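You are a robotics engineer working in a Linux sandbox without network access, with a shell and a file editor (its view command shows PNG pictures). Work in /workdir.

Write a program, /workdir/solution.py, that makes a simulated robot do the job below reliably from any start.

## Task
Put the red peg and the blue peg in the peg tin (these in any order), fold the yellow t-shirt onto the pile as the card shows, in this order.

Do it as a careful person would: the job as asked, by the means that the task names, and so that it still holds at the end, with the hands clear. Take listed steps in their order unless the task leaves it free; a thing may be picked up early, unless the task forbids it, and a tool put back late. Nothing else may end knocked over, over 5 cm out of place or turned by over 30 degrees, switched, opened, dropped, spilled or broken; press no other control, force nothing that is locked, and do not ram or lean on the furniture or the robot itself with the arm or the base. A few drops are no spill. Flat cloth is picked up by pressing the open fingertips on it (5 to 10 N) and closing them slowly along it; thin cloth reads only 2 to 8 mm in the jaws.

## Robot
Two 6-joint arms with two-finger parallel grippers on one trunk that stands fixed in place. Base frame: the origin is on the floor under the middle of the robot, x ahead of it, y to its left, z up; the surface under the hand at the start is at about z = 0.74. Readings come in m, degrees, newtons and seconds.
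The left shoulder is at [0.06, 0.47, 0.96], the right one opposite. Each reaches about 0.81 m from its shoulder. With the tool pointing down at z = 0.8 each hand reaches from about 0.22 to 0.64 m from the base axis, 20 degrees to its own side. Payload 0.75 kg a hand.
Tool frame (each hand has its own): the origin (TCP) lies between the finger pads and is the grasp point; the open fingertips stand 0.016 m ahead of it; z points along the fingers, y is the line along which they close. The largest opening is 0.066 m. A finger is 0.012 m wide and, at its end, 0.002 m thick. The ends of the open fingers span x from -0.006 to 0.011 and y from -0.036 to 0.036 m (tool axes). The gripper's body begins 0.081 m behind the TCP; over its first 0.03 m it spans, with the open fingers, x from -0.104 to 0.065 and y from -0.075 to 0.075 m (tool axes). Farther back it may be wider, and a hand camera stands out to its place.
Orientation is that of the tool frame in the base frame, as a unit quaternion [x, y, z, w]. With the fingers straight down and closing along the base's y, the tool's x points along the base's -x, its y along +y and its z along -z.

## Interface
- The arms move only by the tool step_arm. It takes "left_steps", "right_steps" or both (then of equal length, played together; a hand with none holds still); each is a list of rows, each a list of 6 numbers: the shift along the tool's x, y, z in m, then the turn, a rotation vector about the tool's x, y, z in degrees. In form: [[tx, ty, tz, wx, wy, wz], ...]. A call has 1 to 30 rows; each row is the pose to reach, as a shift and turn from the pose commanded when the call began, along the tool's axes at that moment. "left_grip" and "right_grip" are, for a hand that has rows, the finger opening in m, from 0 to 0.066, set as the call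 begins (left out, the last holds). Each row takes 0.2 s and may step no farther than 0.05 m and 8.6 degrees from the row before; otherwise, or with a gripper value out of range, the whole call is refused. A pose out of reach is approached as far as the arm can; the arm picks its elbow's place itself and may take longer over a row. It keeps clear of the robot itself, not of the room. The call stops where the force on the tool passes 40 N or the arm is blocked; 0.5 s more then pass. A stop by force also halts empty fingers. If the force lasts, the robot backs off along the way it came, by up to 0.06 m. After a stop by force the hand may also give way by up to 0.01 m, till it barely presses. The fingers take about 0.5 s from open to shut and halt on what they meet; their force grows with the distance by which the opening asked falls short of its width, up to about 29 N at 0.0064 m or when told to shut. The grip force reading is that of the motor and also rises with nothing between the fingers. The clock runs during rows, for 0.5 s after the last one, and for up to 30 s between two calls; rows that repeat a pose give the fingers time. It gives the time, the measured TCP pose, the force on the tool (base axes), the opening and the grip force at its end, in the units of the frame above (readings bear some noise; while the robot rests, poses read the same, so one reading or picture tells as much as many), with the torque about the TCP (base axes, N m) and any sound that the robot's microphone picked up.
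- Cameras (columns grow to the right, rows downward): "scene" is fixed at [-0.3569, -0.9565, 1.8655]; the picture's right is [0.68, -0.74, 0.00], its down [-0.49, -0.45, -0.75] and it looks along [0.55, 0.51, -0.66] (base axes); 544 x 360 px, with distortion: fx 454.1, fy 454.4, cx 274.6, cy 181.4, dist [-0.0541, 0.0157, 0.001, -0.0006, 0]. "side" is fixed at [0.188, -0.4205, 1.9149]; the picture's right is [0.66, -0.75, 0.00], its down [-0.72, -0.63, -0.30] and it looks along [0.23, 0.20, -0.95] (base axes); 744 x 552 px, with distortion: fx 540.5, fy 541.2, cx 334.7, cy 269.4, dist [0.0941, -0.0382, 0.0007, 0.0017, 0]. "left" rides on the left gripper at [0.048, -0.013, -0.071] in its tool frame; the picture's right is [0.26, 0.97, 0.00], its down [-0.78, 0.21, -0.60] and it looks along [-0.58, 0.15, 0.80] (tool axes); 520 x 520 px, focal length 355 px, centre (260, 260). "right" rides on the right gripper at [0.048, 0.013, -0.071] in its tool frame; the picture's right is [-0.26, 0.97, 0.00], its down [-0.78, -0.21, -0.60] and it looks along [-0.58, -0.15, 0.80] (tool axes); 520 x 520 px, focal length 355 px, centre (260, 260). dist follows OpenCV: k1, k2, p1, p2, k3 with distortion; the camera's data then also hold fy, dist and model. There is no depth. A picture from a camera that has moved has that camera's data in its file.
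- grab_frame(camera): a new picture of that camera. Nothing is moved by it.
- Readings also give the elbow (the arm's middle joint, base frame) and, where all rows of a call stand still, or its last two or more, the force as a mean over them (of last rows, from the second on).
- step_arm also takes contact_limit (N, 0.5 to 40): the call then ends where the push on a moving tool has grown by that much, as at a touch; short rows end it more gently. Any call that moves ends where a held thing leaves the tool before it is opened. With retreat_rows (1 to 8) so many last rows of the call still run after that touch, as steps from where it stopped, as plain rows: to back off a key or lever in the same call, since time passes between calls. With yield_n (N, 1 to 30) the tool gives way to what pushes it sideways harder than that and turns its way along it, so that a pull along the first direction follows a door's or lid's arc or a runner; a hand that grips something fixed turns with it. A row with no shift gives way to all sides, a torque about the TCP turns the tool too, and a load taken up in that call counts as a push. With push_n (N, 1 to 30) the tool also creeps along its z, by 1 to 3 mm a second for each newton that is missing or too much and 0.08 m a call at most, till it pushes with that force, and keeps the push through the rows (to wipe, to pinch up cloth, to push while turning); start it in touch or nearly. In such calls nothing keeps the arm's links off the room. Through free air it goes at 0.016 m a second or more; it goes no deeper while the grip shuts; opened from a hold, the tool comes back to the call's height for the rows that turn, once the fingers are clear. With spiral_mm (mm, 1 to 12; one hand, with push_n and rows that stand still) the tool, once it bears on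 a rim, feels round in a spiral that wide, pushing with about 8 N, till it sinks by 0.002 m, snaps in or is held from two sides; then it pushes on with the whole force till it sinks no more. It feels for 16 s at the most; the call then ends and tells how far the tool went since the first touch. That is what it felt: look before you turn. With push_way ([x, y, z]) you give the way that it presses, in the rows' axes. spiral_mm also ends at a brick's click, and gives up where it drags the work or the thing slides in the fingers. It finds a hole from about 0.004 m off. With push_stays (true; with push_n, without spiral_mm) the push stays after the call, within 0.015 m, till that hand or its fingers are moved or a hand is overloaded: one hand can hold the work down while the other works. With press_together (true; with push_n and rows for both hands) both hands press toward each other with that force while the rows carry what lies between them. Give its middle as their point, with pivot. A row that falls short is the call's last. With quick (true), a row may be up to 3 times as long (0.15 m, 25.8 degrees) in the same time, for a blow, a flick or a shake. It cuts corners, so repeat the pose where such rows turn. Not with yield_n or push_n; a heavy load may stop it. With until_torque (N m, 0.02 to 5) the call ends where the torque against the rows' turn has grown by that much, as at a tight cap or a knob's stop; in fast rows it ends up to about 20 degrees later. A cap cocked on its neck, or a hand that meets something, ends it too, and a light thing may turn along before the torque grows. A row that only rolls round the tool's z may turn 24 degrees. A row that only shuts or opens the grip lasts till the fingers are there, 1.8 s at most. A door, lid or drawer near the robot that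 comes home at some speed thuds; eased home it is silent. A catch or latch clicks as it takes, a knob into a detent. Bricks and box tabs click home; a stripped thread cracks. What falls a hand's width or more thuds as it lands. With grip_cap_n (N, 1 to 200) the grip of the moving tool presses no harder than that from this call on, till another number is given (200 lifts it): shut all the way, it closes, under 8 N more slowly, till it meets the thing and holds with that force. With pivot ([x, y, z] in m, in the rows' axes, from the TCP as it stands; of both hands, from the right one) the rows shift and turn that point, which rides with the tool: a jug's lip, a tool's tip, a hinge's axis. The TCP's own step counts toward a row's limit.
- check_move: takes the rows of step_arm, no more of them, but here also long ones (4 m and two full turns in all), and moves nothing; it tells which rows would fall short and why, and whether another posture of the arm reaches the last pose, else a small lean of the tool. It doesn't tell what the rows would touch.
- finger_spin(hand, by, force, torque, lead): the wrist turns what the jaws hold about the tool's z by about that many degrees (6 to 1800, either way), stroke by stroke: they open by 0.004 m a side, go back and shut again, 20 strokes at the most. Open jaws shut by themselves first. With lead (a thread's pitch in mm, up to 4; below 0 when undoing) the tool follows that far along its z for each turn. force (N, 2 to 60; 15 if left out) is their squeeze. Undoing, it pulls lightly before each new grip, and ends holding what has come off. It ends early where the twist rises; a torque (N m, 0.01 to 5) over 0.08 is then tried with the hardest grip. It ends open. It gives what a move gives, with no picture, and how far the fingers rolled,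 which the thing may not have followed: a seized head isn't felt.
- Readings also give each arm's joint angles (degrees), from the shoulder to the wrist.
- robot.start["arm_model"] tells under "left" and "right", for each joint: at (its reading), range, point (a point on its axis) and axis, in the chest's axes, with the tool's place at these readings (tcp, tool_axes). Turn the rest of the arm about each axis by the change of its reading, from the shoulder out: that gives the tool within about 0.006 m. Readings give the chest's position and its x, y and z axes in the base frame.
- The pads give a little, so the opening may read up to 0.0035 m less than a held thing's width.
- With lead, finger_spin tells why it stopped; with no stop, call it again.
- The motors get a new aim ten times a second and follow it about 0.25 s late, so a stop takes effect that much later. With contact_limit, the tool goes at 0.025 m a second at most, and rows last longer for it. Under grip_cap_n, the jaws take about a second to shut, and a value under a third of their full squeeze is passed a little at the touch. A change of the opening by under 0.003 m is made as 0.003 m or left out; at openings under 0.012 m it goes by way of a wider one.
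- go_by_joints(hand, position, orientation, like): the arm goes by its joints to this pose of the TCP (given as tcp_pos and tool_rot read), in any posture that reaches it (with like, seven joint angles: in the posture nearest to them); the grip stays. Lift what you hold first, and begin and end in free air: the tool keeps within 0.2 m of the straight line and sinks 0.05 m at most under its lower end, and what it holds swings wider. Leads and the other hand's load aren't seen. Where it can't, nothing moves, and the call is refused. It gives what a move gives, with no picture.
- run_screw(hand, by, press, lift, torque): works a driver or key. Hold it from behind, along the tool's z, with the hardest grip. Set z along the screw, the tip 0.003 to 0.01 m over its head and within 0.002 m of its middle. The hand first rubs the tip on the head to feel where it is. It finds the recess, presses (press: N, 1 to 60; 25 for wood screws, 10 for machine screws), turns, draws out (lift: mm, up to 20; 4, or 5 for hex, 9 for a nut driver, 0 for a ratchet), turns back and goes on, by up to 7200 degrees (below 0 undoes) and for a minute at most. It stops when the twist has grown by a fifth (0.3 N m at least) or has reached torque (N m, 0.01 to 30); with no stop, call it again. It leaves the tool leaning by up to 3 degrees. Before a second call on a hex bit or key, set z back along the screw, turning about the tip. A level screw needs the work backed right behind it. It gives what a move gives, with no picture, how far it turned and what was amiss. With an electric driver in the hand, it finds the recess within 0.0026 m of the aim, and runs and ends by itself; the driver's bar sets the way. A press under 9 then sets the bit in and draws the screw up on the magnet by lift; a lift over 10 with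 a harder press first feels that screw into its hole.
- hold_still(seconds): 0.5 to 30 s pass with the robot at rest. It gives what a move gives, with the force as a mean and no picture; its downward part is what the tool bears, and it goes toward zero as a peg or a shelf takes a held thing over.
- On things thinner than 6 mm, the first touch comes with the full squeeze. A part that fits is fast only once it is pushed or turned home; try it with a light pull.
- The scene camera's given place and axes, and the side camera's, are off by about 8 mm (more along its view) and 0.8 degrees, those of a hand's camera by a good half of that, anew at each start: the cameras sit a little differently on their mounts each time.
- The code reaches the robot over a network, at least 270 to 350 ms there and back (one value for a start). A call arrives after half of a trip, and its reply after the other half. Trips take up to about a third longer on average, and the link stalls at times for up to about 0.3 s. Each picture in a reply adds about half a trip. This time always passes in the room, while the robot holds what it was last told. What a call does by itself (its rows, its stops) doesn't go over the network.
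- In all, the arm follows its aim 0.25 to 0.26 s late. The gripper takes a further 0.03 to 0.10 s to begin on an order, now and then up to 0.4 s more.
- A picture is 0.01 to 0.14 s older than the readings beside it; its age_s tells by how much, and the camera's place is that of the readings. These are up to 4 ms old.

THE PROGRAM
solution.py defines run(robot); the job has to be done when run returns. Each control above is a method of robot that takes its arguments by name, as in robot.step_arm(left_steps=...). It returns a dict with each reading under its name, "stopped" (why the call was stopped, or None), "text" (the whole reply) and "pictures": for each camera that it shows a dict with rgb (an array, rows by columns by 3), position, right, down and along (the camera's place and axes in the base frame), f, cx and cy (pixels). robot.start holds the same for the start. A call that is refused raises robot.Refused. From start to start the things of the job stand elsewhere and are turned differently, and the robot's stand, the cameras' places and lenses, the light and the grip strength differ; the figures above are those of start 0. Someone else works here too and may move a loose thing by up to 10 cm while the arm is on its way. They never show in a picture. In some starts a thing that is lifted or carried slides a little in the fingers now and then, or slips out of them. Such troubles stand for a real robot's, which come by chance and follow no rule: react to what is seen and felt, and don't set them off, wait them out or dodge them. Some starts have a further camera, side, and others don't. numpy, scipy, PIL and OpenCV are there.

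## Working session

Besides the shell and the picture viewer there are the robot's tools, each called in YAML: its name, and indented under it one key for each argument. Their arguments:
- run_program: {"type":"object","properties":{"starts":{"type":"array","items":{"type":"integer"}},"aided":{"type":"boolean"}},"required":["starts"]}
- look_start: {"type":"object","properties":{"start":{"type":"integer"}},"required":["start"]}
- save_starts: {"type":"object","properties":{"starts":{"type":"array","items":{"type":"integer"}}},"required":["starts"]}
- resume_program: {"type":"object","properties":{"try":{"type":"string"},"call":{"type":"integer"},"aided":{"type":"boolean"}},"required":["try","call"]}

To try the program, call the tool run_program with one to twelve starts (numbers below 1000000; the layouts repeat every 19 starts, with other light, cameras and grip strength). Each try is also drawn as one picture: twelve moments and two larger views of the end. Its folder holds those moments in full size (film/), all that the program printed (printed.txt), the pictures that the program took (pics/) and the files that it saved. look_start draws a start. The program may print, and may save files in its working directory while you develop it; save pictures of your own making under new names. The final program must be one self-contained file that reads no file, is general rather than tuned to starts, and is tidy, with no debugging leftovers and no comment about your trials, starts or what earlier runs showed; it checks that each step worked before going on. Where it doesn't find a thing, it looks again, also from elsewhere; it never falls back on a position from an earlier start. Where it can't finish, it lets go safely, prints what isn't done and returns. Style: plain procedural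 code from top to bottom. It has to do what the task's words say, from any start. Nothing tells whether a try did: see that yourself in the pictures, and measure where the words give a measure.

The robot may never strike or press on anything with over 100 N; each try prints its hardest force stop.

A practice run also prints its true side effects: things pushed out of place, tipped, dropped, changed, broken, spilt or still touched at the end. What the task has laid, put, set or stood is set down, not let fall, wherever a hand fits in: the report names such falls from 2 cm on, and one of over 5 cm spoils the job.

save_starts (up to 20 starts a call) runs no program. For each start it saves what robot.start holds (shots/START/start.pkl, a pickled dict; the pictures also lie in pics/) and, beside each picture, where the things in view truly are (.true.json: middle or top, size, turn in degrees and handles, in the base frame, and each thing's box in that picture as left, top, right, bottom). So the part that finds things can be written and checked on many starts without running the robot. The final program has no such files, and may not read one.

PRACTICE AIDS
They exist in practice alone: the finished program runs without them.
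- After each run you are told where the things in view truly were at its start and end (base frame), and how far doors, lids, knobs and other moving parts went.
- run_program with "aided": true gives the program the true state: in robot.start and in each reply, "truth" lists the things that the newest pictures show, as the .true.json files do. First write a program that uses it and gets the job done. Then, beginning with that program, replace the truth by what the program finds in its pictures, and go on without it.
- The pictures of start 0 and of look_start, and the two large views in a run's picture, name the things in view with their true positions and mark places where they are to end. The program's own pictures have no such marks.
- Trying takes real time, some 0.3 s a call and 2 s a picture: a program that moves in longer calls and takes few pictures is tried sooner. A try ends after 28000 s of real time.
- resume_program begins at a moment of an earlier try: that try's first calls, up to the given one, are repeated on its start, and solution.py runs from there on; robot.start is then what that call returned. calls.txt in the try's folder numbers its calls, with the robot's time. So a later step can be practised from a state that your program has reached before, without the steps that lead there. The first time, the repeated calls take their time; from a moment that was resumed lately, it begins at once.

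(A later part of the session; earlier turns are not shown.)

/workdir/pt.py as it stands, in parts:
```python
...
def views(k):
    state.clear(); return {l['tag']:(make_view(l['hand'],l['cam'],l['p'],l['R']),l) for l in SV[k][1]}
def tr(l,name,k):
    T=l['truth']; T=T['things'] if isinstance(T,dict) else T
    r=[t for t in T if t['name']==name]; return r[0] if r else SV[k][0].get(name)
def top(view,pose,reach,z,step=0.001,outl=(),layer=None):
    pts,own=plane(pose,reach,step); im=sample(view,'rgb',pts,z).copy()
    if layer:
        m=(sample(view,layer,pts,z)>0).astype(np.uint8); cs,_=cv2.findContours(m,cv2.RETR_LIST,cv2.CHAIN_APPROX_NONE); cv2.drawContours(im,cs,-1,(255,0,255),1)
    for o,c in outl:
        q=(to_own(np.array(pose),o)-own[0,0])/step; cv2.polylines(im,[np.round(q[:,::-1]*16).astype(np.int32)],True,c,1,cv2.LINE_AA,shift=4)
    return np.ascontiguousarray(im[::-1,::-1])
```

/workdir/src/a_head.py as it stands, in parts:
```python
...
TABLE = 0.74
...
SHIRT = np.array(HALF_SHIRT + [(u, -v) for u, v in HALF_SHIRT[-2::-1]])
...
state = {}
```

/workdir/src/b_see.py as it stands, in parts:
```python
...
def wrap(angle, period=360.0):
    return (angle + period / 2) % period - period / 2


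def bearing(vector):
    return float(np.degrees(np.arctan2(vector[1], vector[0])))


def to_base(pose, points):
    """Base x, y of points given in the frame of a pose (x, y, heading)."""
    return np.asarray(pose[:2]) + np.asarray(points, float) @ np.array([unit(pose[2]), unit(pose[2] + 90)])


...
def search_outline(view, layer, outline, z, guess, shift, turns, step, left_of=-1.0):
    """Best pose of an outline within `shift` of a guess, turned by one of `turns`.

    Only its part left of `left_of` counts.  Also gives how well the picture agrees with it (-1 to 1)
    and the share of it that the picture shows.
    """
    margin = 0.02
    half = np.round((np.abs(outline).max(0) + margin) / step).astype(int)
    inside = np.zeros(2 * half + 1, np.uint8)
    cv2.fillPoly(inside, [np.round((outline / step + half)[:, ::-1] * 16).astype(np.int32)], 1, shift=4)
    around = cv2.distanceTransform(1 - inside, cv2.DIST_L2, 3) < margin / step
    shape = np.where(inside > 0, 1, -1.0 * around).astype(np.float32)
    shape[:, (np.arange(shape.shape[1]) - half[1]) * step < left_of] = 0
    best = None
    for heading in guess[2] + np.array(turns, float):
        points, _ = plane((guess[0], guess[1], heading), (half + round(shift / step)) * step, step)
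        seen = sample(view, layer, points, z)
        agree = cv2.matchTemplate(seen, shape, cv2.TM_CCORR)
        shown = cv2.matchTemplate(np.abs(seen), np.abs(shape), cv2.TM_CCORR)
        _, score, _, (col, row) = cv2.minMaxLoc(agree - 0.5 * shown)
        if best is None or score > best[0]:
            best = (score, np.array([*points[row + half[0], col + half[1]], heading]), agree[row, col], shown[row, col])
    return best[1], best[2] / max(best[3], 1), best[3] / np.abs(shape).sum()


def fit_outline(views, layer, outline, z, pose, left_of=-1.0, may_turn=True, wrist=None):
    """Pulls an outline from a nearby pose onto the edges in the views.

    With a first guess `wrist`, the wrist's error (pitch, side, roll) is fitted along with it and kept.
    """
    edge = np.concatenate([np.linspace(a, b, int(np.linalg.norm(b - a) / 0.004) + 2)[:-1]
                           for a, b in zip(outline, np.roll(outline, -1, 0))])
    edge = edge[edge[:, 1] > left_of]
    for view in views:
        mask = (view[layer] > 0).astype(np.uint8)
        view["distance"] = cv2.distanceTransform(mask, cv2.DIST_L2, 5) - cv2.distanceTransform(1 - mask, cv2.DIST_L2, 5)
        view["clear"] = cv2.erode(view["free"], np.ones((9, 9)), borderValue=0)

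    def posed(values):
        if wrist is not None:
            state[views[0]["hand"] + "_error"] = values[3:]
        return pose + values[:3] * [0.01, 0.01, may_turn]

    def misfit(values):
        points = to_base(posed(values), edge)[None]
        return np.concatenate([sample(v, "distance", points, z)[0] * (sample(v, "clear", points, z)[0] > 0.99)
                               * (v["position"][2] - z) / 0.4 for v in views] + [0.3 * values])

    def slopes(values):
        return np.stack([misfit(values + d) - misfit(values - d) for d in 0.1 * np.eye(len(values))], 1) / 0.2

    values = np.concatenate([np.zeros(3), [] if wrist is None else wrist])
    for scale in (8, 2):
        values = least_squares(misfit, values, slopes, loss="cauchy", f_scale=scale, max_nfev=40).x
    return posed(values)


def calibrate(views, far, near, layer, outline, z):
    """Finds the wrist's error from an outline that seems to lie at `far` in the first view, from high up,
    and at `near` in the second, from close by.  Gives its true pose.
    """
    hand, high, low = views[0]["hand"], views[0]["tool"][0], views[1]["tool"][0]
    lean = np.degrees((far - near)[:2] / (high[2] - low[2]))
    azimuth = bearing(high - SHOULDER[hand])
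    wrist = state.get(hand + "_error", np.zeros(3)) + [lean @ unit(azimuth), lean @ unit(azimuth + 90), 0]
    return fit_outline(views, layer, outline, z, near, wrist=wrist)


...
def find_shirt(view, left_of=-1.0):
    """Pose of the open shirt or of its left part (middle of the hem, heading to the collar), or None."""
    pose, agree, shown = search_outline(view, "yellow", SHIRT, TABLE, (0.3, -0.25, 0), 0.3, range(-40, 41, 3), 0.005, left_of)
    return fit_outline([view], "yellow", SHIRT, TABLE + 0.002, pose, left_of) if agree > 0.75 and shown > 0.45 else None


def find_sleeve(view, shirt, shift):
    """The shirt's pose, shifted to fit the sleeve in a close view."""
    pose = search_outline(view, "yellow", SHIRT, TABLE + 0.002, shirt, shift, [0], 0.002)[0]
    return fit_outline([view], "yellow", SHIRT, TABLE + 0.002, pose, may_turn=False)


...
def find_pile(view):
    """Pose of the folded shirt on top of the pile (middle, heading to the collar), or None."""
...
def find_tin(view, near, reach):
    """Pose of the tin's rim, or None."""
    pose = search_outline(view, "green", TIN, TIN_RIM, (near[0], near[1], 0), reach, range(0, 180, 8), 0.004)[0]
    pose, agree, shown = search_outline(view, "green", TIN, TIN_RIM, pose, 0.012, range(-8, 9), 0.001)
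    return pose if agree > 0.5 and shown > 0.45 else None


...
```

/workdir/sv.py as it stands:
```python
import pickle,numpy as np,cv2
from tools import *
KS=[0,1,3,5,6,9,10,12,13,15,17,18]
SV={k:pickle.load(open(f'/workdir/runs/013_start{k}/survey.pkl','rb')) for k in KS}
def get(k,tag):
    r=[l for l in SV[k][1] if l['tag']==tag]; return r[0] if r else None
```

```bash
cd /workdir && cat src/c_move.py src/d_pegs.py
```

```text
# ---------------------------------------------------------------- arms

def facing(heading, tilt=0.0, roll=0.0):
    """Fingers down, closing across the heading; tilt swings their tips toward the heading."""
    return (Rotation.from_euler("ZY", [heading, -tilt], degrees=True).as_matrix() @ np.diag([-1.0, 1, -1])
            @ Rotation.from_euler("z", roll, degrees=True).as_matrix())


def leaning(orientation, direction, angle):
    """The same orientation with the fingertips swung toward a direction."""
    return Rotation.from_rotvec(np.radians(angle) * at_height(unit(direction - 90), 0)).as_matrix() @ orientation


def between(first, second, share):
    return first @ Rotation.from_rotvec(Rotation.from_matrix(first.T @ second).as_rotvec() * share).as_matrix()


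def tips_at(point, orientation):
    """The tool's pose that puts the middle between its fingertips at a point."""
    return np.asarray(point, float) - TIP * orientation[:, 2], orientation


def as_read(hand, position, orientation):
    return position, wrist_error(hand, position, orientation).T @ orientation


def joint_angles(hand, position, orientation):
    """Shoulder, elbow and wrist pitch for a pose as it is read."""
    upper, fore = 0.3059, 0.3
    wrist = position - 0.2 * orientation[:, 2] - SHOULDER[hand]
    radius = np.hypot(wrist[0], wrist[1])
    elbow = np.arccos(np.clip((wrist @ wrist - upper ** 2 - fore ** 2) / (2 * upper * fore), -1, 1))
    shoulder = np.arctan2(radius, wrist[2]) - np.arctan2(fore * np.sin(elbow), upper + fore * np.cos(elbow))
    forearm = at_height(wrist[:2] / radius * np.sin(shoulder + elbow), np.cos(shoulder + elbow))
    return np.degrees([shoulder, elbow, np.arccos(forearm @ orientation[:, 2])]) + [-11.3, 11.3, 0]


def feasible(hand, position, orientation):
    """Whether the arm reaches a pose with the gripper's body clear of the robot's stand."""
    shoulder, elbow, wrist = joint_angles(hand, *as_read(hand, position, orientation))
    body = np.array([(x, y, -0.081) for x in (-0.104, 0.065) for y in (-0.075, 0.075)]) @ orientation.T + position
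    return shoulder < 68.5 and elbow > 20 and wrist < 122 and bool(np.all((body[:, 0] > 0.173) | (body[:, 2] > 0.92)))


def upright(hand, points, heading, roll=0.0):
    """The least tilted orientation at a heading with which the fingertips reach all the points."""
    for tilt in range(0, 46, 2):
        orientation = facing(heading, tilt, roll)
        if all(feasible(hand, *tips_at(p, orientation)) for p in points):
            break
    return orientation


def reading(hand):
    reply = state["reply"]
    return np.array(reply[hand + "_tcp_pos"]), Rotation.from_quat(reply[hand + "_tool_rot"]).as_matrix()


def aim(hand):
    """The pose last commanded."""
    position, orientation = state[hand]
    return position, wrist_error(hand, position, orientation) @ orientation


def gap(hand):
    return state["reply"][hand + "_finger_gap"]


def move(hand, poses, step=0.045, grip=None, hold=0):
    """Takes the tool through poses, slowly where its joints have far to go.  Tells whether it got there."""
    rows = [state[hand]]
    for pose in poses:
        (p0, r0), (p1, r1) = rows[-1], as_read(hand, *pose)
        shares = np.linspace(0, 1, 21)
        joints = np.array([joint_angles(hand, p0 + (p1 - p0) * s, between(r0, r1, s)) for s in shares])
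        least = max(np.linalg.norm(p1 - p0) / step, np.degrees(Rotation.from_matrix(r0.T @ r1).magnitude()) / 8.4) / 20
        cost = np.concatenate([[0], np.cumsum(np.maximum(np.abs(np.diff(joints[:, :2], axis=0)).max(1) / 8, least + 1e-9))])
        count = max(1, int(np.ceil(cost[-1] - 1e-6)))
        rows += [(p0 + (p1 - p0) * s, between(r0, r1, s))
                 for s in np.interp(np.linspace(0, cost[-1], count + 1)[1:], cost, shares)]
    rows = (rows[1:] or rows) + rows[-1:] * hold
    for first in range(0, len(rows), 30):
        p0, r0 = state[hand]
        order = {hand + "_steps": [[*(r0.T @ (p - p0)).tolist(),
                                    *Rotation.from_matrix(r0.T @ r).as_rotvec(degrees=True).tolist()]
                                   for p, r in rows[first:first + 30]]}
        if grip is not None:
            order[hand + "_grip"] = float(grip)
        reply = state["reply"] = state["robot"].step_arm(**order)
        if reply["stopped"] or "out of reach" in reply["text"]:
            state[hand] = reading(hand)
            return False
        state[hand] = rows[first:first + 30][-1]
    return True


def travel(hand, position, orientation, grip=OPEN):
    """Goes to a pose by a way that stays well over the table and what is on it."""
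    here, turned = aim(hand)
    safe = TABLE + 0.12
    way = []
    if np.linalg.norm((position - here)[:2]) > 0.05 or position[2] > safe:
        if here[2] < safe - 0.01:
            way.append((at_height(here[:2] - 0.02 * unit(bearing(here - SHOULDER[hand])), safe), turned))
        if position[2] < safe - 0.01:
            way.append((at_height(position, safe), orientation))
    if not move(hand, way + [(position, orientation)], grip=grip):
        move(hand, [(position, orientation)], step=0.025, grip=grip)


def lag(hand):
    """How far the tool is short of its command, sideways."""
    return at_height(state[hand][0] - reading(hand)[0], 0)


def preload(point, force):
    """How far below a surface the right hand has to aim to press on it with this force."""
    return force * np.sum((point[:2] - SHOULDER["right"][:2]) ** 2) / 210


def take_picture(hand):
    reply = state["reply"] = {**state["reply"], **state["robot"].grab_frame(camera=hand)}
    return make_view(hand, reply["pictures"][hand], *reading(hand))


def look(hand, point, distance, heading=None):
    """Aims the hand's camera at a point, as nearly from above as the arm allows, and takes a picture."""
    heading = bearing(point - SHOULDER[hand]) if heading is None else heading
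    offset = np.array([0.048 - 0.44 * distance, (0.013 - 0.115 * distance) * MIRROR[hand], 0.89 * distance - 0.071])
    for tilt in range(-20, 50, 3):
        orientation = facing(heading, tilt)
        if feasible(hand, point - orientation @ offset, orientation):
            break
    travel(hand, point - orientation @ offset, orientation)
    return take_picture(hand)


def hover(hand, point, orientation, height=0.06):
    """Holds the open fingertips over a point and takes a picture."""
    travel(hand, *tips_at(point + UP * height, orientation))
    return take_picture(hand)


# ---------------------------------------------------------------- pegs

PEG_AREA = ((0.44, 0.12), (0.25, 0.36))         # middle and half size of the left hand's part of the table
PEG_LOOKOUTS = [(0.38, 0.15), (0.36, 0.0), (0.38, 0.28), (0.33, -0.1), (0.52, 0.1), (0.3, 0.1), (0.52, 0.3)]


def grip_over(point, axis, like=None):
    """An orientation of the left hand that closes across an axis at a point; None if out of reach."""
    outward = bearing(point - SHOULDER["left"])
    middle = outward if like is None else outward + np.clip(wrap(like - outward), -60, 60)
    heading = middle + wrap(axis - middle, 180)
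    for angle in range(0, 31, 3):
        for direction in (outward, 180):
            orientation = leaning(facing(heading), direction, angle)
            if all(feasible("left", *tips_at(point + UP * z, orientation)) for z in (-0.004, 0.07)):
                return orientation
    return None


def heading_of(orientation):
    return bearing(orientation[:, 1]) - 90


def locate_tin(hint=None):
    """Finds the tin from above, then from close by.  Gives its pose and the close view, or None."""
    for spot in ([] if hint is None else [hint[:2]]) + PEG_LOOKOUTS:
        tin = find_tin(look("left", at_height(spot, TABLE), 0.4), PEG_AREA[0], 0.33)
        for _ in range(3):
            orientation = None if tin is None else grip_over(at_height(tin, TIN_RIM), tin[2])
            if orientation is None:
                break
            view = hover("left", at_height(tin[:2] + 0.035 * orientation[:2, 0], TIN_RIM), orientation, 0.07)
            before, tin = tin, find_tin(view, tin, 0.12)
            if tin is not None and np.linalg.norm(tin[:2] - before[:2]) < 0.025:
                return tin, view
    return None


def in_tin(view, colour, tin):
    return any(len(head) > 60 and np.all(np.abs(to_own(tin, head.mean(0))) < (0.066, 0.033))
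               for head in blobs(view, colour, PEG_TOP + 0.002, tin, 0.1, 0.001))


def locate_peg(colour, hint=None):
    """Finds a peg from above, then from just over it.  Gives its pose, or None."""
    for spot in ([] if hint is None else [hint[:2]]) + PEG_LOOKOUTS:
        peg = find_peg(look("left", at_height(spot, TABLE), 0.38), colour, *PEG_AREA)
        for _ in range(3):
            orientation = None if peg is None else grip_over(at_height(peg, TABLE), peg[2])
            if orientation is None:
                break
            view = hover("left", at_height(peg[:2] + 0.025 * unit(heading_of(orientation) + 180), TABLE), orientation, 0.065)
            before, peg = peg, find_peg(view, colour, peg, 0.15)
            if peg is not None and np.linalg.norm(peg[:2] - before[:2]) < 0.02:
                return peg
    return None


def lower_to(point, orientation, grip=None):
    """Brings the left hand's fingertips down to a point, allowing for how the arm trails its command."""
    move("left", [tips_at(point + UP * 0.04, orientation)], step=0.03, grip=grip)
    trail = state["left"][0] - reading("left")[0]
    move("left", [tips_at(point + UP * 0.02 + 0.7 * trail, orientation)], step=0.015)
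    trail = 0.3 * trail + 0.7 * (state["left"][0] - reading("left")[0])
    move("left", [tips_at(point + trail, orientation)], step=0.01)


def holds_peg():
    return 0.008 < gap("left") < 0.022


def carry_peg(peg, tin, side):
    """Takes a peg by its middle and lays it along one side of the tin.  Gives the place where that ended."""
    grasp = grip_over(at_height(peg, TABLE), peg[2], heading_of(aim("left")[1]))
    if grasp is None:
        return peg
    lower_to(at_height(peg, TABLE + 0.003), grasp, grip=0.042)
    move("left", [], grip=0.0, hold=2)
    slot = at_height(to_base(tin, (0, 0.011 * side)), TABLE + 0.009)
    release = grip_over(slot, tin[2], heading_of(grasp))
    if holds_peg() and release is not None:
        dip = 0.045 * abs((release @ grasp.T @ at_height(unit(peg[2]), 0))[2])
        high = TIN_RIM + 0.032 + dip
        move("left", [tips_at(at_height(peg, high), grasp)], step=0.02)
        if holds_peg():
            move("left", [tips_at(at_height(slot, high), release)], step=0.03)
        if holds_peg():
            lower_to(slot + UP * dip, release)
            move("left", [], grip=gap("left") + 0.011, hold=1)
    position, orientation = reading("left")[0], aim("left")[1]
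    move("left", [(position - lag("left") + UP * 0.07, orientation)], step=0.02, grip=max(gap("left"), 0.025))
    return position


def put_pegs_in_tin():
    """Gives the colours of the pegs that are not seen in the tin at the end."""
    missing, tin, hints = ["red", "blue"], None, {}
    for attempt in range(9):
        found = locate_tin(tin)
        if found is None:
            break
        tin, view = found
        if attempt == 0:
            above = look("left", at_height(tin, TABLE), 0.42)
            seeming = find_tin(above, tin, 0.08)
            if seeming is not None:
                tin = calibrate([above, view], seeming, tin, "green", TIN, TIN_RIM)
        missing = [colour for colour in ("red", "blue") if not in_tin(view, colour, tin)]
        if not missing or attempt == 8:
            break
        colour = missing[attempt // 3 % len(missing)]
        peg = locate_peg(colour, hints.get(colour))
        if peg is not None:
            others = blobs(view, "blue" if colour == "red" else "red", PEG_TOP, tin, 0.06, 0.001)
            side = -np.sign(to_own(tin, others[0].mean(0))[1]) if others and len(missing) == 1 else 1
            hints[colour] = carry_peg(peg, tin, side)
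    return missing
```

```bash
cd /workdir && cat src/e_shirt.py src/z_dev.py; cat t6.py; cat pt.py
```

```text
# ---------------------------------------------------------------- shirt

HALF_WIDTH = 0.093                              # where the sides are folded, from the shirt's middle
SLEEVE_GRIP = np.array([0.317, 0.209])          # the place pinched on the left sleeve
SLEEVE_ANGLE = 27.3
HEM_END = 0.365


def on(pose, u, v, height=0.0):
    """The base point over a place given in a pose's frame."""
    return at_height(to_base(pose, (u, v)), TABLE + height)


def way(heading):
    return at_height(unit(heading), 0)


def arc(start, end, first, last, rise, count):
    """Fingertip poses along a half ellipse from one point to another."""
    shares = np.linspace(0, 1, count + 1)[1:]
    return [tips_at(start + (end - start) * (1 - np.cos(np.pi * s)) / 2 + UP * rise * np.sin(np.pi * s),
                    between(first, last, (1 - np.cos(np.pi * s)) / 2)) for s in shares]


def let_go(shift, opening):
    """Opens the right hand a little and brushes the fingers off the cloth."""
    position, orientation = aim("right")
    move("right", [(position, orientation), (position + shift, orientation)], step=0.011, grip=opening)
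    position, orientation = aim("right")
    move("right", [(position + UP * 0.03, orientation)], step=0.03)


def survey(pose, u, distance):
    return look("right", on(pose, u, 0), distance, pose[2] + 8)


def sleeve_stance(shirt, side):
    """The point between the open fingertips for the pinch of a sleeve, and the hand's orientation there."""
    middle = on(shirt, SLEEVE_GRIP[0], SLEEVE_GRIP[1] * side) + 0.02 * way(shirt[2] + (90 + SLEEVE_ANGLE) * side)
    return middle, upright("right", [middle - UP * 0.012, middle + UP * 0.06], shirt[2] + SLEEVE_ANGLE * side)


def locate_shirt():
    """Finds the open shirt, and calibrates the right wrist on it."""
    for spot in ((0.42, -0.25), (0.45, -0.1), (0.45, -0.4), (0.55, -0.25)):
        shirt = find_shirt(look("right", at_height(spot, TABLE), 0.5, 12))
        if shirt is not None:
            close = hover("right", *sleeve_stance(shirt, -1), 0.08)
            near = find_sleeve(close, shirt, 0.08)
            left = look("right", on(near, 0.26, 0.19), 0.3)
            above = survey(near, 0.2, 0.48)
            far = find_shirt(above)
            if far is not None:
                return calibrate([above, close, left], far, near, "yellow", SHIRT, TABLE + 0.002)
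    return None


def locate_pile():
    """Finds the pile from above, then from nearer."""
    for spot in ((0.44, -0.66), (0.44, -0.52), (0.5, -0.8), (0.58, -0.6)):
        pile = find_pile(look("right", at_height(spot, TABLE), 0.42))
        if pile is not None:
            pile = find_pile(look("right", at_height(pile, PILE_TOP), 0.3, pile[2] + 5))
        if pile is not None:
            return pile
    return None


def fold_side(shirt, side):
    """Pinches a sleeve's end and lays it on the shirt's middle; the whole side follows.  side: 1 left, -1 right."""
    for _ in range(3):
        view = hover("right", *sleeve_stance(shirt, side))
        seen = find_sleeve(view, shirt, 0.03)
        middle, first = sleeve_stance(seen, side)
        inward = 0.02 * way(shirt[2] - (90 - SLEEVE_ANGLE) * side)
        move("right", [tips_at(middle + UP * z, first) for z in (0.025, 0.012)], step=0.03, grip=0.04)
        pressed = middle + 0.7 * lag("right") - UP * 0.008
        move("right", [tips_at(p, first) for p in (pressed, pressed, pressed + inward)], step=0.007, hold=1)
        move("right", [], grip=0.0, hold=3)
        if gap("right") > 0.0012:
            break
        let_go(UP * 0.02, 0.04)
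    else:
        return False
    reach = SLEEVE_GRIP[1] - HALF_WIDTH
    end = on(seen, SLEEVE_GRIP[0], (HALF_WIDTH - reach + 0.02) * side, 0.017)
    last = upright("right", [end + 0.02 * way(shirt[2])], shirt[2] - SLEEVE_ANGLE * side)
    beyond = end + 0.018 * way(shirt[2]) + UP * 0.007
    move("right", arc(middle + inward + UP * 0.008, beyond, first, last, 0.4 * reach, 8) + [tips_at(end, last)], step=0.02)
    held = gap("right") > 0.0012
    let_go(0.03 * way(shirt[2] - 90 * side) + UP * 0.004, 0.02)
    return held


def slide(pose, goal, u, v, height):
    """Lays the open fingertips on the cloth at (u, v) and slides it over the table from one pose to another."""
    start, end = on(pose, u, v, height), on(goal, u, v, height)
    first, last = upright("right", [start, start + UP * 0.05], pose[2]), upright("right", [end], goal[2])
    travel("right", *tips_at(start + UP * 0.045, first))
    move("right", [tips_at(start, first)], step=0.012)
    end = end + 0.008 * (end - start) / max(np.linalg.norm(end - start), 0.02)
    move("right", [tips_at(end, last)], step=0.02, hold=1)
    move("right", [tips_at(end + UP * 0.045, last)], step=0.025)


def working_place(shirt, pile):
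    """Where the half folded shirt should lie so that its left sleeve and its hem are within reach."""
    goal = shirt.copy()
    goal[0] = max(goal[0], 0.25)
    corners = to_base(pile, FOLDED)
    while (np.linalg.norm(to_base(goal, SLEEVE_GRIP) - SHOULDER["right"][:2]) > 0.625
           and to_own(goal, corners)[:, 1].max() < -HALF_WIDTH - 0.06):
        goal[1] -= 0.005
    return goal


def pinch_edge(edge, inward, orientation, opening, force, follow, stages):
    """With one finger on the table just outside an edge and one on the cloth, scoops up all its layers.

    Gives how far inside the edge the fingers have closed.
    """
    outside = 0.012
    across = orientation[:, 1] * -np.sign(orientation[:, 1] @ inward)

    def stance(width, height):
        advance = (opening - width) * -(across @ inward) * follow - outside
        return tips_at(edge + trail + inward * advance + UP * height - across * width / 2, orientation)

    trail, depth = np.zeros(3), preload(edge, force)
    move("right", [stance(opening, 0.035)], grip=opening)
    trail = 0.7 * lag("right")
    move("right", [stance(opening, -depth)], step=0.012, hold=1)
    for width in opening * np.array(stages):
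        move("right", [stance(width, -depth)], step=0.02, grip=width)
    move("right", [stance(0.008, -depth)], step=0.02, grip=0.0, hold=2)
    return (opening - 0.008) * -(across @ inward) * follow - outside


def close_edge(edge, outward, orientation, z):
    """Looks at an edge of the cloth from just over it and gives where it really is."""
    view = hover("right", edge - 0.015 * way(outward), orientation, 0.065)
    offset = edge_offset(view, edge, outward, z)
    return edge if offset is None else edge + offset * way(outward)


def fold_hem_up(strip, length):
    """Pinches the hem's middle and takes it in a high arc to the shoulders."""
    first = facing(strip[2], 1, -90)
    for _ in range(3):
        hem = close_edge(on(strip, -length / 2, 0, 0.001), strip[2] + 180, first, TABLE + 0.004)
        depth = pinch_edge(hem, way(strip[2]), first, 0.05, 7, 0.8, [0.5])
        if gap("right") > 0.002:
            break
        let_go(UP * 0.02, 0.05)
    else:
        return False
    end = hem + way(strip[2]) * (HEM_END + 0.025 - depth) + UP * 0.03
    last = upright("right", [end + 0.03 * way(strip[2])], strip[2], -90)
    move("right", arc(hem + way(strip[2]) * depth + UP * 0.007, end, first, last, 0.19, 10), step=0.03)
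    held = gap("right") > 0.002
    let_go(0.03 * way(strip[2]) + UP * 0.008, 0.025)
    return held


OPT = dict(du=0.02, dist=0.3, a1=35, high=0.18, back=0.0, extra=0.015, bulge=1.0, mode="hang", step=0.025)


def turning_place(pile, table_edge):
    """Where the folded shirt should lie before it is turned over: square with the pile, on its left."""
    goal = np.array([*to_base(pile, (0, OPT["dist"])), pile[2]])
    goal[0] += max(0.0, table_edge - to_base(goal, FOLDED)[:, 0].min())
    return goal


def turn_onto_pile(packet, width, pile):
    """Pinches the folded shirt's left edge, swings it up and over, and lays it down across the pile."""
    grip = OPT["du"]
    first = leaning(facing(packet[2]), packet[2] - 90, 20)
    for _ in range(3):
        edge = close_edge(on(packet, grip, width / 2, 0.001), packet[2] + 90, first, TABLE + 0.008)
        depth = pinch_edge(edge, way(packet[2] - 90), first, OPEN, 8, 0.7, [0.66, 0.36])
        if gap("right") > 0.004:
            break
        let_go(UP * 0.02, OPEN)
    else:
        return False
    span = width - depth
    level = facing(packet[2])
    last = leaning(facing(pile[2]), pile[2] + 90, OPT["a1"])
    pivot = edge + way(packet[2] - 90) * width
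    path = [tips_at(pivot + span * (way(packet[2] + 90) * np.cos(a) + UP * np.sin(a)) + UP * 0.005, between(first, level, a / np.pi * 2))
            for a in np.radians([15, 30, 45, 60, 75, 90])]
    end = on(pile, grip, depth - width / 2 - OPT["extra"], 0.06)
    hinge = on(pile, grip, width / 2 + OPT["back"], 0.06)
    top = PILE_TOP + OPT["high"]
    middle = leaning(facing(pile[2]), pile[2] + 90, OPT["a1"] / 3)
    path += [tips_at(at_height((pivot + hinge) / 2, top), between(level, middle, 0.5)), tips_at(at_height(hinge, top), middle)]
    path += [tips_at(hinge + (end - hinge) * np.sin(a) + UP * (top - end[2]) * np.cos(a) ** OPT["bulge"], between(middle, last, a / np.pi * 2))
             for a in np.radians([15, 30, 45, 60, 75, 89.9])]
    move("right", path, step=OPT["step"])
    held = gap("right") > 0.002
    let_go(way(pile[2] - 90) * (depth + 0.015) + UP * 0.01, 0.035)
    return held


def fold_shirt():
    """Gives None when the shirt lies folded on the pile, else what is amiss."""
    shirt = locate_shirt()
    if shirt is None:
        return "the t-shirt was not found"
    pile = locate_pile()
    if pile is None:
        return "the pile was not found"
    table_edge = shirt[0] - 0.02

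    if not fold_side(shirt, -1):
        return "the right sleeve could not be held"
    for attempt in range(3):
        shirt = find_shirt(survey(shirt, 0.22, 0.45), -0.04)
        if shirt is None:
            return "the t-shirt lost its shape in the first fold"
        goal = working_place(shirt, pile)
        if np.linalg.norm(goal[:2] - shirt[:2]) < 0.025 or attempt == 2:
            break
        slide(shirt, goal, 0.24, -0.04, -0.002)
        shirt = goal
    if not fold_side(shirt, 1):
        return "the left sleeve could not be held"

    strip = np.array([*to_base(shirt, (0.22, 0)), shirt[2]])
    for attempt in range(3):
        found = measure_cloth(survey(strip, 0, 0.45), TABLE + 0.006, strip)
        if found is None:
            return "the t-shirt was lost from sight"
        strip, size, _ = found
        short = 0.25 - on(strip, -size[0] / 2, 0)[0]
        if short < 0.006 or attempt == 2:
            break
        slide(strip, strip + [short, 0, 0], 0, 0, 0.0)
    if not fold_hem_up(strip, size[0]):
        return "the hem could not be held"

    packet = np.array([*to_base(strip, (0.11, 0)), strip[2]])
    goal = turning_place(pile, table_edge)
    for attempt in range(3):
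        found = measure_cloth(survey(packet, 0, 0.36), TABLE + 0.012, packet)
        if found is None:
            return "the t-shirt was lost from sight"
        packet, size, _ = found
        if (np.linalg.norm(goal[:2] - packet[:2]) < 0.03 and abs(goal[2] - packet[2]) < 10) or attempt == 2:
            break
        slide(packet, goal, 0, 0, 0.006)
        packet = goal
    pile = find_pile(look("right", at_height(pile, PILE_TOP), 0.3, pile[2] + 5))
    if pile is None:
        pile = locate_pile()
    if not turn_onto_pile(packet, size[1], pile):
        return "the folded t-shirt could not be held"
    found = measure_cloth(look("right", at_height(pile, PILE_TOP), 0.36, pile[2] + 5), PILE_TOP + 0.012, pile)
    return None


def run(robot):
    state.clear()
    state.update(robot=robot, reply=robot.start)
    for hand in SHOULDER:
        state[hand] = reading(hand)
    travel("right", np.array([0.36, -0.45, 1.08]), facing(0))
    for colour in put_pegs_in_tin():
        print("Not done: the", colour, "peg is not in the tin.")
    travel("left", np.array([0.33, 0.4, 1.05]), facing(0))
    problem = fold_shirt()
    if problem:
        print("Not done:", problem + ".")


# ---- development hooks
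import os, re, time, pickle
np.set_printoptions(precision=4, suppress=True, linewidth=200)
K = int(re.search(r'start(\d+)', os.getcwd()).group(1)) if 'start' in os.getcwd() else 0
def log(*a):
    with open('log.txt', 'a') as f: print(*a, file=f)
def _short(x):
    if isinstance(x, dict): return 'view'
    if isinstance(x, (tuple, list)): return '(' + ','.join(_short(y) for y in x) + ')' if len(x) < 6 else '[..]'
    if isinstance(x, np.ndarray): return str(x.round(3)) if x.size <= 3 else '#'
    return f'{x:.4f}' if isinstance(x, float) else str(x)
def _trace(name):
    f = globals()[name]
    def g(*a, **k):
        r = f(*a, **k); log(f"{state['reply']['time']:.1f} #{state.get('calls',0)} {name}{_short(a)} -> {_short(r)}"); return r
    globals()[name] = g
_move = move
def move(hand, poses, **k):
    r = _move(hand, poses, **k); y = state['reply']; p = reading(hand)[0]
    log(f"      mv t={y['time']:.1f} #{state.get('calls',0)} p={p} d={((p-state[hand][0])*1000).round().astype(int)} F={y[hand+'_force']} gap={gap(hand)}", '' if r else 'STOP ' + str(y['stopped']) + ' '.join(l for l in y['text'].split('\n') if 'out of reach' in l), [l for l in y['text'].split('\n') if 'sound' in l.lower() or 'heard' in l] or '')
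    return r
def dump(view, pose, reach, z, tag, outl=()):
    pts, own = plane(pose, reach, 0.001); im = sample(view, 'rgb', pts, z).copy()
    for o, c in outl:
        q = (to_own(np.array(pose), o) - own[0, 0]) / 0.001; cv2.polylines(im, [np.round(q[:, ::-1] * 16).astype(np.int32)], True, c, 1, cv2.LINE_AA, shift=4)
    state['n'] = state.get('n', 0) + 1; cv2.imwrite(f"o{state['n']:02d}_{tag}.png", im[::-1, ::-1, ::-1])
_mc = measure_cloth
def measure_cloth(view, z, guess):
    r = _mc(view, z, guess)
    if r is not None:
        box = to_base(r[0], np.array([(1, 1), (1, -1), (-1, -1), (-1, 1)]) * r[1] / 2)
        if z > PILE_TOP:
            dump(view, guess, (0.17, 0.15), z, 'final', [(box, (255, 0, 0)), (to_base(guess, FOLDED), (0, 0, 255))]); log('FINAL', (to_own(guess, r[0]) * 1000).round(), round(r[0][2] - guess[2], 1), (r[1] * 1000).round(), round(len(r[2]) * 4e-6 / np.prod(r[1]), 3))
        elif r[1][0] > 0.33: dump(view, r[0], (0.25, 0.15), z, 'strip', [(box, (255, 0, 0))])
        else: dump(view, r[0], (0.17, 0.15), z, 'packet', [(box, (255, 0, 0))])
    return r
_fs = find_shirt
def find_shirt(view, left_of=-1.0):
    r = _fs(view, left_of)
    if left_of > -1 and r is not None: dump(view, (*to_base(r, (0.22, 0.06)), r[2]), (0.25, 0.22), TABLE + .003, 'half', [(to_base(r, SHIRT), (255, 0, 0))])
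    return r
_cal = calibrate
def calibrate(views, *a):
    r = _cal(views, *a); log('ERR', views[0]['hand'], state[views[0]['hand'] + '_error']); return r
for _n in 'find_tin find_peg in_tin carry_peg calibrate find_shirt find_sleeve find_pile fold_side slide measure_cloth edge_offset pinch_edge fold_hem_up turn_onto_pile'.split(): _trace(_n)
class _Count:
    def __init__(s, r): s.r = r; s.start = r.start; s.Refused = r.Refused
    def step_arm(s, **k): state['calls'] = state.get('calls', 0) + 1; return s.r.step_arm(**k)
    def grab_frame(s, **k): state['calls'] = state.get('calls', 0) + 1; return s.r.grab_frame(**k)
_tp = take_picture
def take_picture(hand):
    v = _tp(hand); y = state['reply']
    pickle.dump((hand, y['pictures'][hand], reading(hand), state.get(hand + '_error', np.zeros(3))), open(f"v{state['calls']:03d}.pkl", 'wb')); return v
_run = run
def run(robot):
    if 'variant' in globals(): variant()
    _run(_Count(robot))
from pt import *
import time
A=np.load('v/err.npy')
def err(p,c,yaw,per=360): return None if p is None else np.array([*((p[:2]-np.array(c[:2]))*1000),wrap(p[2]-yaw,per)]).round(0).astype(int).tolist()
import solution
fo=fit_outline
def fit_outline(*a,**k):
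    if 'wrist' in k: state['w0']=k['wrist']
    return fo(*a,**k)
for i,k in enumerate(KS):
    V=views(k); T=SV[k][0]; t0=time.time()
    c=np.array(T['yellow t-shirt']['own_corners']); o=(c[0]+c[1])[:2]/2; yw=bearing(c[1]-c[0])-90
    far=find_shirt(V['shirt0'][0]); near=find_sleeve(V['sleeveR'][0],far,0.08)
    P=calibrate([V['shirt0'][0],V['sleeveR'][0]]+[V[g][0] for g in ('sleeveL',) if g in V and k!=15],far,near,'yellow',SHIRT,TABLE+.002)
    t=tr(V['pile2'][1],'folded blue t-shirt',k)
    print(k,A[i].mean(0),state['w0'],state['right_error'],err(P,o,yw),err(find_shirt(V['shirt1'][0],-0.04),o,yw),'pile',[err(find_pile(V[g][0]),t['centre'],t['yaw']+90) for g in ('pile1','pile2','pile3')],round(time.time()-t0,1),end=' ')
    t=T['peg tin']; print([err(find_tin(V[g][0],(0.42,0.12),0.33),t['centre'],t['yaw'],180) for g in ('L1','L2','tin')])
from sv import *
exec(open('src/a_head.py').read()+open('src/b_see.py').read())
np.set_printoptions(precision=1,suppress=True,linewidth=170)
def views(k):
    state.clear(); return {l['tag']:(make_view(l['hand'],l['cam'],l['p'],l['R']),l) for l in SV[k][1]}
def tr(l,name,k):
    T=l['truth']; T=T['things'] if isinstance(T,dict) else T
    r=[t for t in T if t['name']==name]; return r[0] if r else SV[k][0].get(name)
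def top(view,pose,reach,z,step=0.001,outl=(),layer=None):
    pts,own=plane(pose,reach,step); im=sample(view,'rgb',pts,z).copy()
    if layer:
        m=(sample(view,layer,pts,z)>0).astype(np.uint8); cs,_=cv2.findContours(m,cv2.RETR_LIST,cv2.CHAIN_APPROX_NONE); cv2.drawContours(im,cs,-1,(255,0,255),1)
    for o,c in outl:
        q=(to_own(np.array(pose),o)-own[0,0])/step; cv2.polylines(im,[np.round(q[:,::-1]*16).astype(np.int32)],True,c,1,cv2.LINE_AA,shift=4)
    return np.ascontiguousarray(im[::-1,::-1])
```

```bash
cd /workdir && cat > t6.py <<'E'
from sv import *
exec(open('pt.py').read())
import time
A=np.load('v/err.npy')
def err(p,c,yaw,per=360): return None if p is None else np.array([*((p[:2]-np.array(c[:2]))*1000),wrap(p[2]-yaw,per)]).round(0).astype(int).tolist()
fo=fit_outline
def fit_outline(*a,**k):
    if 'wrist' in k: state['w0']=k['wrist']
    return fo(*a,**k)
for i,k in enumerate(KS):
    V=views(k); T=SV[k][0]; t0=time.time()
    c=np.array(T['yellow t-shirt']['own_corners']); o=(c[0]+c[1])[:2]/2; yw=bearing(c[1]-c[0])-90
    far=find_shirt(V['shirt0'][0]); near=find_sleeve(V['sleeveR'][0],far,0.08)
    P=calibrate([V['shirt0'][0],V['sleeveR'][0]]+[V[g][0] for g in ('sleeveL',) if g in V and k!=15],far,near,'yellow',SHIRT,TABLE+.002)
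    t=tr(V['pile2'][1],'folded blue t-shirt',k)
    print(k,A[i].mean(0),state['w0'],state['right_error'],err(P,o,yw),err(find_shirt(V['shirt1'][0],-0.04),o,yw),'pile',[err(find_pile(V[g][0]),t['centre'],t['yaw']+90) for g in ('pile1','pile2','pile3')],round(time.time()-t0,1),end=' ')
    t=T['peg tin']; print([err(find_tin(V[g][0],(0.42,0.12),0.33),t['centre'],t['yaw'],180) for g in ('L1','L2','tin')])
E
python3 t6.py
```

```text
0 [ 1.4 -2.   1.1] [ 2.8 -1.1  0. ] [ 1.6 -0.8  0.9] [-1, -1, 0] [1, -3, -1] pile [[-5, -7, 1], [-8, -7, 1], [-6, -6, 2]] 1.4 [None, [-22, -12, -3], [-14, -7, -2]]
1 [-2.1  5.2 -1.9] [-5.5  6.3  0. ] [-2.7  4.5 -0.7] [10, 6, -2] [8, 9, -5] pile [[5, 1, -1], [3, 3, -1], [1, 3, -3]] 1.3 [[11, 0, 0], [2, -9, 0], [7, 0, 0]]
3 [ 2.7 -0.4  1.5] [3.9 2.4 0. ] [2.4 0.9 1.1] [4, 3, 0] [4, 0, -1] pile [[-2, -8, 1], [0, -8, 2], [0, -5, 2]] 1.3 [[-16, -18, -1], [-21, -10, -1], [-7, -6, -1]]
5 [ 2.8 -0.9  1.9] [5.4 1.  0. ] [3.5 0.3 0.7] [-2, -4, 1] [-2, -6, -1] pile [[-4, -5, 2], [-9, -3, 2], [-6, -2, 3]] 1.3 [None, [-13, -8, 3], [-5, -7, 3]]
6 [0.2 1.4 1.8] [1.6 2.7 0. ] [0.4 2.2 1.3] [3, -2, 0] [4, 11, -11] pile [[-4, -2, 1], [-3, -3, 1], [-2, -2, 1]] 1.2 [[3, 0, 0], [1, -2, 3], [2, -1, 0]]
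9 [ 0.1 -1.2  5.1] [ 6.7 -0.8  0. ] [ 0.3 -0.5  4.1] [8, -4, 0] [4, -5, 0] pile [[0, 0, 1], [-2, 1, 1], [-1, 0, 1]] 1.3 [[-3, 13, 0], [-3, 10, 4], [0, 7, -1]]
10 [-0.5 -1.5  2. ] [ 1.1 -1.1  0. ] [-1.4 -1.8  2.3] [8, 9, -1] [6, 6, -1] pile [[5, -2, 0], [4, 0, 0], [3, 1, 0]] 1.3 [[-3, -7, -1], [-6, -9, -5], [-1, -6, -1]]
12 [-0.9  1.6 -3.7] [-7.7  0.5  0. ] [-6.8  0.3  1. ] [14, 32, -4] [33, 21, -4] pile [[28, -8, -5], [30, -18, -6], [21, -11, -6]] 1.6 [[6, -5, 1], [-1, -8, 1], [0, -6, 1]]
13 [-0.4 -1.  -3.9] [-5.4 -1.5  0. ] [-0.3 -0.1 -4.6] [6, -1, 0] [4, -4, 0] pile [[-1, -3, 1], [-3, -2, 1], [-3, -2, 1]] 1.5 [[3, -15, -2], [1, -23, 1], [2, -10, -2]]
15 [-3.9  4.   1.6] [-5.3  5.9  0. ] [-4.3  3.   2. ] [5, 3, -1] [7, -2, 0] pile [[6, 6, 0], [3, 7, -1], [1, 5, -2]] 1.5 [[-5, -12, 2], [-18, -13, 1], [-3, -9, 2]]
17 [-0.8 -5.9 -3.5] [-4.5 -8.4  0. ] [-1.9 -5.5 -3.3] [8, 10, -1] [6, 8, -2] pile [[4, -7, -1], [5, -5, 0], [4, -5, 2]] 1.6 [[2, 13, 7], [-26, 12, 5], [-4, 1, 7]]
18 [-2.8 -5.3  1.8] [ 0.1 -8.4  0. ] [-4.  -5.2  0.8] [16, -2, 0] [15, -4, 0] pile [[9, -1, 0], [10, 3, 0], [7, 1, 1]] 1.5 [[-11, 33, -1], None, [-3, 18, 0]]
```

```bash
cd /workdir && cat > t9.py <<'E'
from sv import *
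exec(open('pt.py').read())
k=6; V=views(k); T=SV[k][0]
c=np.array(T['yellow t-shirt']['own_corners']); o=(c[0]+c[1])[:2]/2; yw=bearing(c[1]-c[0])-90
state['right_error']=np.array([.4,2.2,1.3])
v=V['shirt1'][0]
p,a,s=search_outline(v, "yellow", SHIRT, TABLE, (0.3, -0.25, 0), 0.3, range(-40, 41, 3), 0.005, -0.04)
q=fit_outline([v], "yellow", SHIRT, TABLE + 0.002, p, -0.04)
print(p,a,s,q,o,yw)
im=top(v,(*to_base((*o,yw),(0.22,0)),yw),(0.3,0.35),TABLE,outl=[(to_base(p,SHIRT),(255,0,0)),(to_base(q,SHIRT),(0,0,255))],layer='yellow')
cv2.imwrite('v/a.png',im[...,::-1])
E
python3 t9.py
```

```text
[ 0.3 -0.3 -7. ] 0.94817626 0.8838561 [ 0.3 -0.3 -8. ] [ 0.3 -0.3] 3.1033593217433832
```

View /workdir/v/a.png

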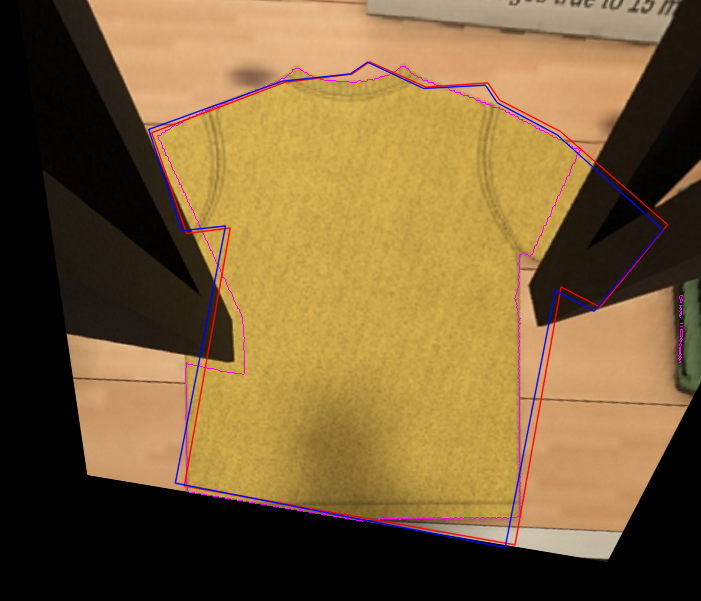

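```bash
cd /workdir && python3 - <<'E'
import re
s=open('src/b_see.py').read()
s=s.replace('''        _, score, _, (col, row) = cv2.minMaxLoc(agree - 0.5 * shown)''','''        _, score, _, (col, row) = cv2.minMaxLoc(agree - (0.5 if shift > 0.05 else 0.9) * shown)''')
s=s.replace('''    pose, agree, shown = search_outline(view, "yellow", SHIRT, TABLE, (0.3, -0.25, 0), 0.3, range(-40, 41, 3), 0.005, left_of)
''','''    pose = search_outline(view, "yellow", SHIRT, TABLE, (0.3, -0.25, 0), 0.3, range(-40, 41, 5), 0.006, left_of)[0]
    pose, agree, shown = search_outline(view, "yellow", SHIRT, TABLE, pose, 0.05, range(-16, 17, 2), 0.004, left_of)
''')
s=s.replace('''def fit_outline(views, layer, outline, z, pose, left_of=-1.0, may_turn=True, wrist=None):
    """Pulls an outline from a nearby pose onto the edges in the views.

    With a first guess `wrist`, the wrist's error (pitch, side, roll) is fitted along with it and kept.
    """''','''def fit_outline(views, layer, outline, z, pose, left_of=-1.0, may_turn=True, wrists=([],)):
    """Pulls an outline from a nearby pose onto the edges in the views.

    With first guesses `wrists`, the wrist's error (pitch, side, roll) is fitted along with it and kept.
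    """''')
s=s.replace('''        if wrist is not None:
            state[views''','''        if len(values) > 3:
            state[views''')
s=s.replace('''    values = np.concatenate([np.zeros(3), [] if wrist is None else wrist])
    for scale in (8, 2):
        values = least_squares(misfit, values, slopes, loss="cauchy", f_scale=scale, max_nfev=40).x
    return posed(values)
''','''    fits = []
    for wrist in wrists:
        rough = least_squares(misfit, np.append(np.zeros(3), wrist), slopes, loss="cauchy", f_scale=8, max_nfev=30)
        fits.append(least_squares(misfit, rough.x, slopes, loss="cauchy", f_scale=2, max_nfev=30))
    return posed(min(fits, key=lambda fit: fit.cost).x)
''')
s=s.replace('''    return fit_outline(views, layer, outline, z, near, wrist=wrist)''','''    guesses = [wrist] + [wrist * [0.5, 1, 1] + [0, 0, roll] for roll in (-4, 4)]
    return fit_outline(views, layer, outline, z, near, wrists=guesses)''')
open('src/b_see.py','w').write(s)
E
sed -i "s/if 'wrist' in k: state\['w0'\]=k\['wrist'\]/if 'wrists' in k: state['w0']=k['wrists'][0]/" t6.py; python3 t6.py
```

```text
0 [ 1.4 -2.   1.1] [ 2.8 -1.1  0. ] [ 1.6 -0.9  0.8] [-1, 2, 0] [0, -2, -1] pile [[-4, -6, 1], [-7, -6, 1], [-6, -6, 2]] 1.6 [None, [-22, -12, -3], [-14, -7, -2]]
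1 [-2.1  5.2 -1.9] [-5.4  6.3  0. ] [-2.7  4.5 -0.7] [10, 6, -2] [7, 3, -2] pile [[5, 1, -1], [3, 3, -1], [2, 3, -3]] 1.4 [[11, 0, 0], [4, -8, 2], [7, 0, -1]]
3 [ 2.7 -0.4  1.5] [3.9 2.4 0. ] [2.5 1.  1. ] [4, 2, 0] [4, -2, 0] pile [[-2, -8, 2], [-1, -8, 2], [0, -5, 2]] 1.5 [[-16, -18, -1], [-20, -10, -2], [-7, -6, -1]]
5 [ 2.8 -0.9  1.9] [5.  0.7 0. ] [3.8 0.5 0.3] [-3, -6, 1] [-3, -7, 0] pile [[-4, -5, 2], [-10, -2, 2], [-7, -1, 3]] 1.6 [None, [-13, -8, 3], [-5, -7, 3]]
6 [0.2 1.4 1.8] [1.6 2.7 0. ] [0.4 2.2 1.4] [3, -2, 0] [0, -5, 1] pile [[-3, -2, 1], [-3, -3, 1], [-2, -2, 1]] 1.5 [[3, 0, 0], [1, -2, 2], [2, -1, 0]]
9 [ 0.1 -1.2  5.1] [ 6.7 -0.8  0. ] [ 0.4 -0.2  4.1] [9, -5, 0] [5, -7, 0] pile [[0, -1, 1], [-3, 0, 1], [-1, 0, 1]] 1.9 [[-3, 13, 0], [-2, 11, 4], [0, 4, -1]]
10 [-0.5 -1.5  2. ] [ 1.1 -1.1  0. ] [-1.4 -1.8  2.3] [8, 9, -1] [6, 6, -1] pile [[5, -1, 0], [4, 0, 0], [3, 1, 0]] 1.7 [[-3, -7, -1], [-6, -9, -4], [-1, -6, -1]]
12 [-0.9  1.6 -3.7] [-7.7  0.5  0. ] [-0.9  2.1 -5. ] [7, -6, 0] [4, -9, 1] pile [[2, -1, 2], [0, 2, 1], [0, 2, 1]] 1.8 [[6, -5, 1], [-1, -8, 1], [0, -6, 1]]
13 [-0.4 -1.  -3.9] [-5.4 -1.6  0. ] [-0.3 -0.1 -4.6] [6, 0, 0] [4, -3, 0] pile [[-1, -3, 1], [-3, -2, 1], [-3, -2, 1]] 1.7 [[3, -16, -2], [2, -22, 0], [2, -13, -2]]
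15 [-3.9  4.   1.6] [-5.2  5.9  0. ] [-4.3  3.   2. ] [5, 3, -1] [7, -2, 0] pile [[6, 6, 0], [4, 7, -1], [1, 5, -2]] 1.8 [[-5, -12, 2], [-18, -13, 1], [-3, -9, 2]]
17 [-0.8 -5.9 -3.5] [-4.5 -8.4  0. ] [-2.  -5.5 -3.3] [8, 10, -1] [6, 8, -2] pile [[4, -7, -1], [6, -5, 0], [4, -5, 2]] 1.9 [[2, 13, 7], [-25, 12, 6], [-4, -1, 7]]
18 [-2.8 -5.3  1.8] [ 0.1 -8.4  0. ] [-3.7 -4.7  0.4] [17, -7, 1] [15, -9, 1] pile [[6, -2, 1], [7, 1, 0], [5, 0, 1]] 1.8 [[-11, 33, -1], None, [-3, 18, 0]]
```

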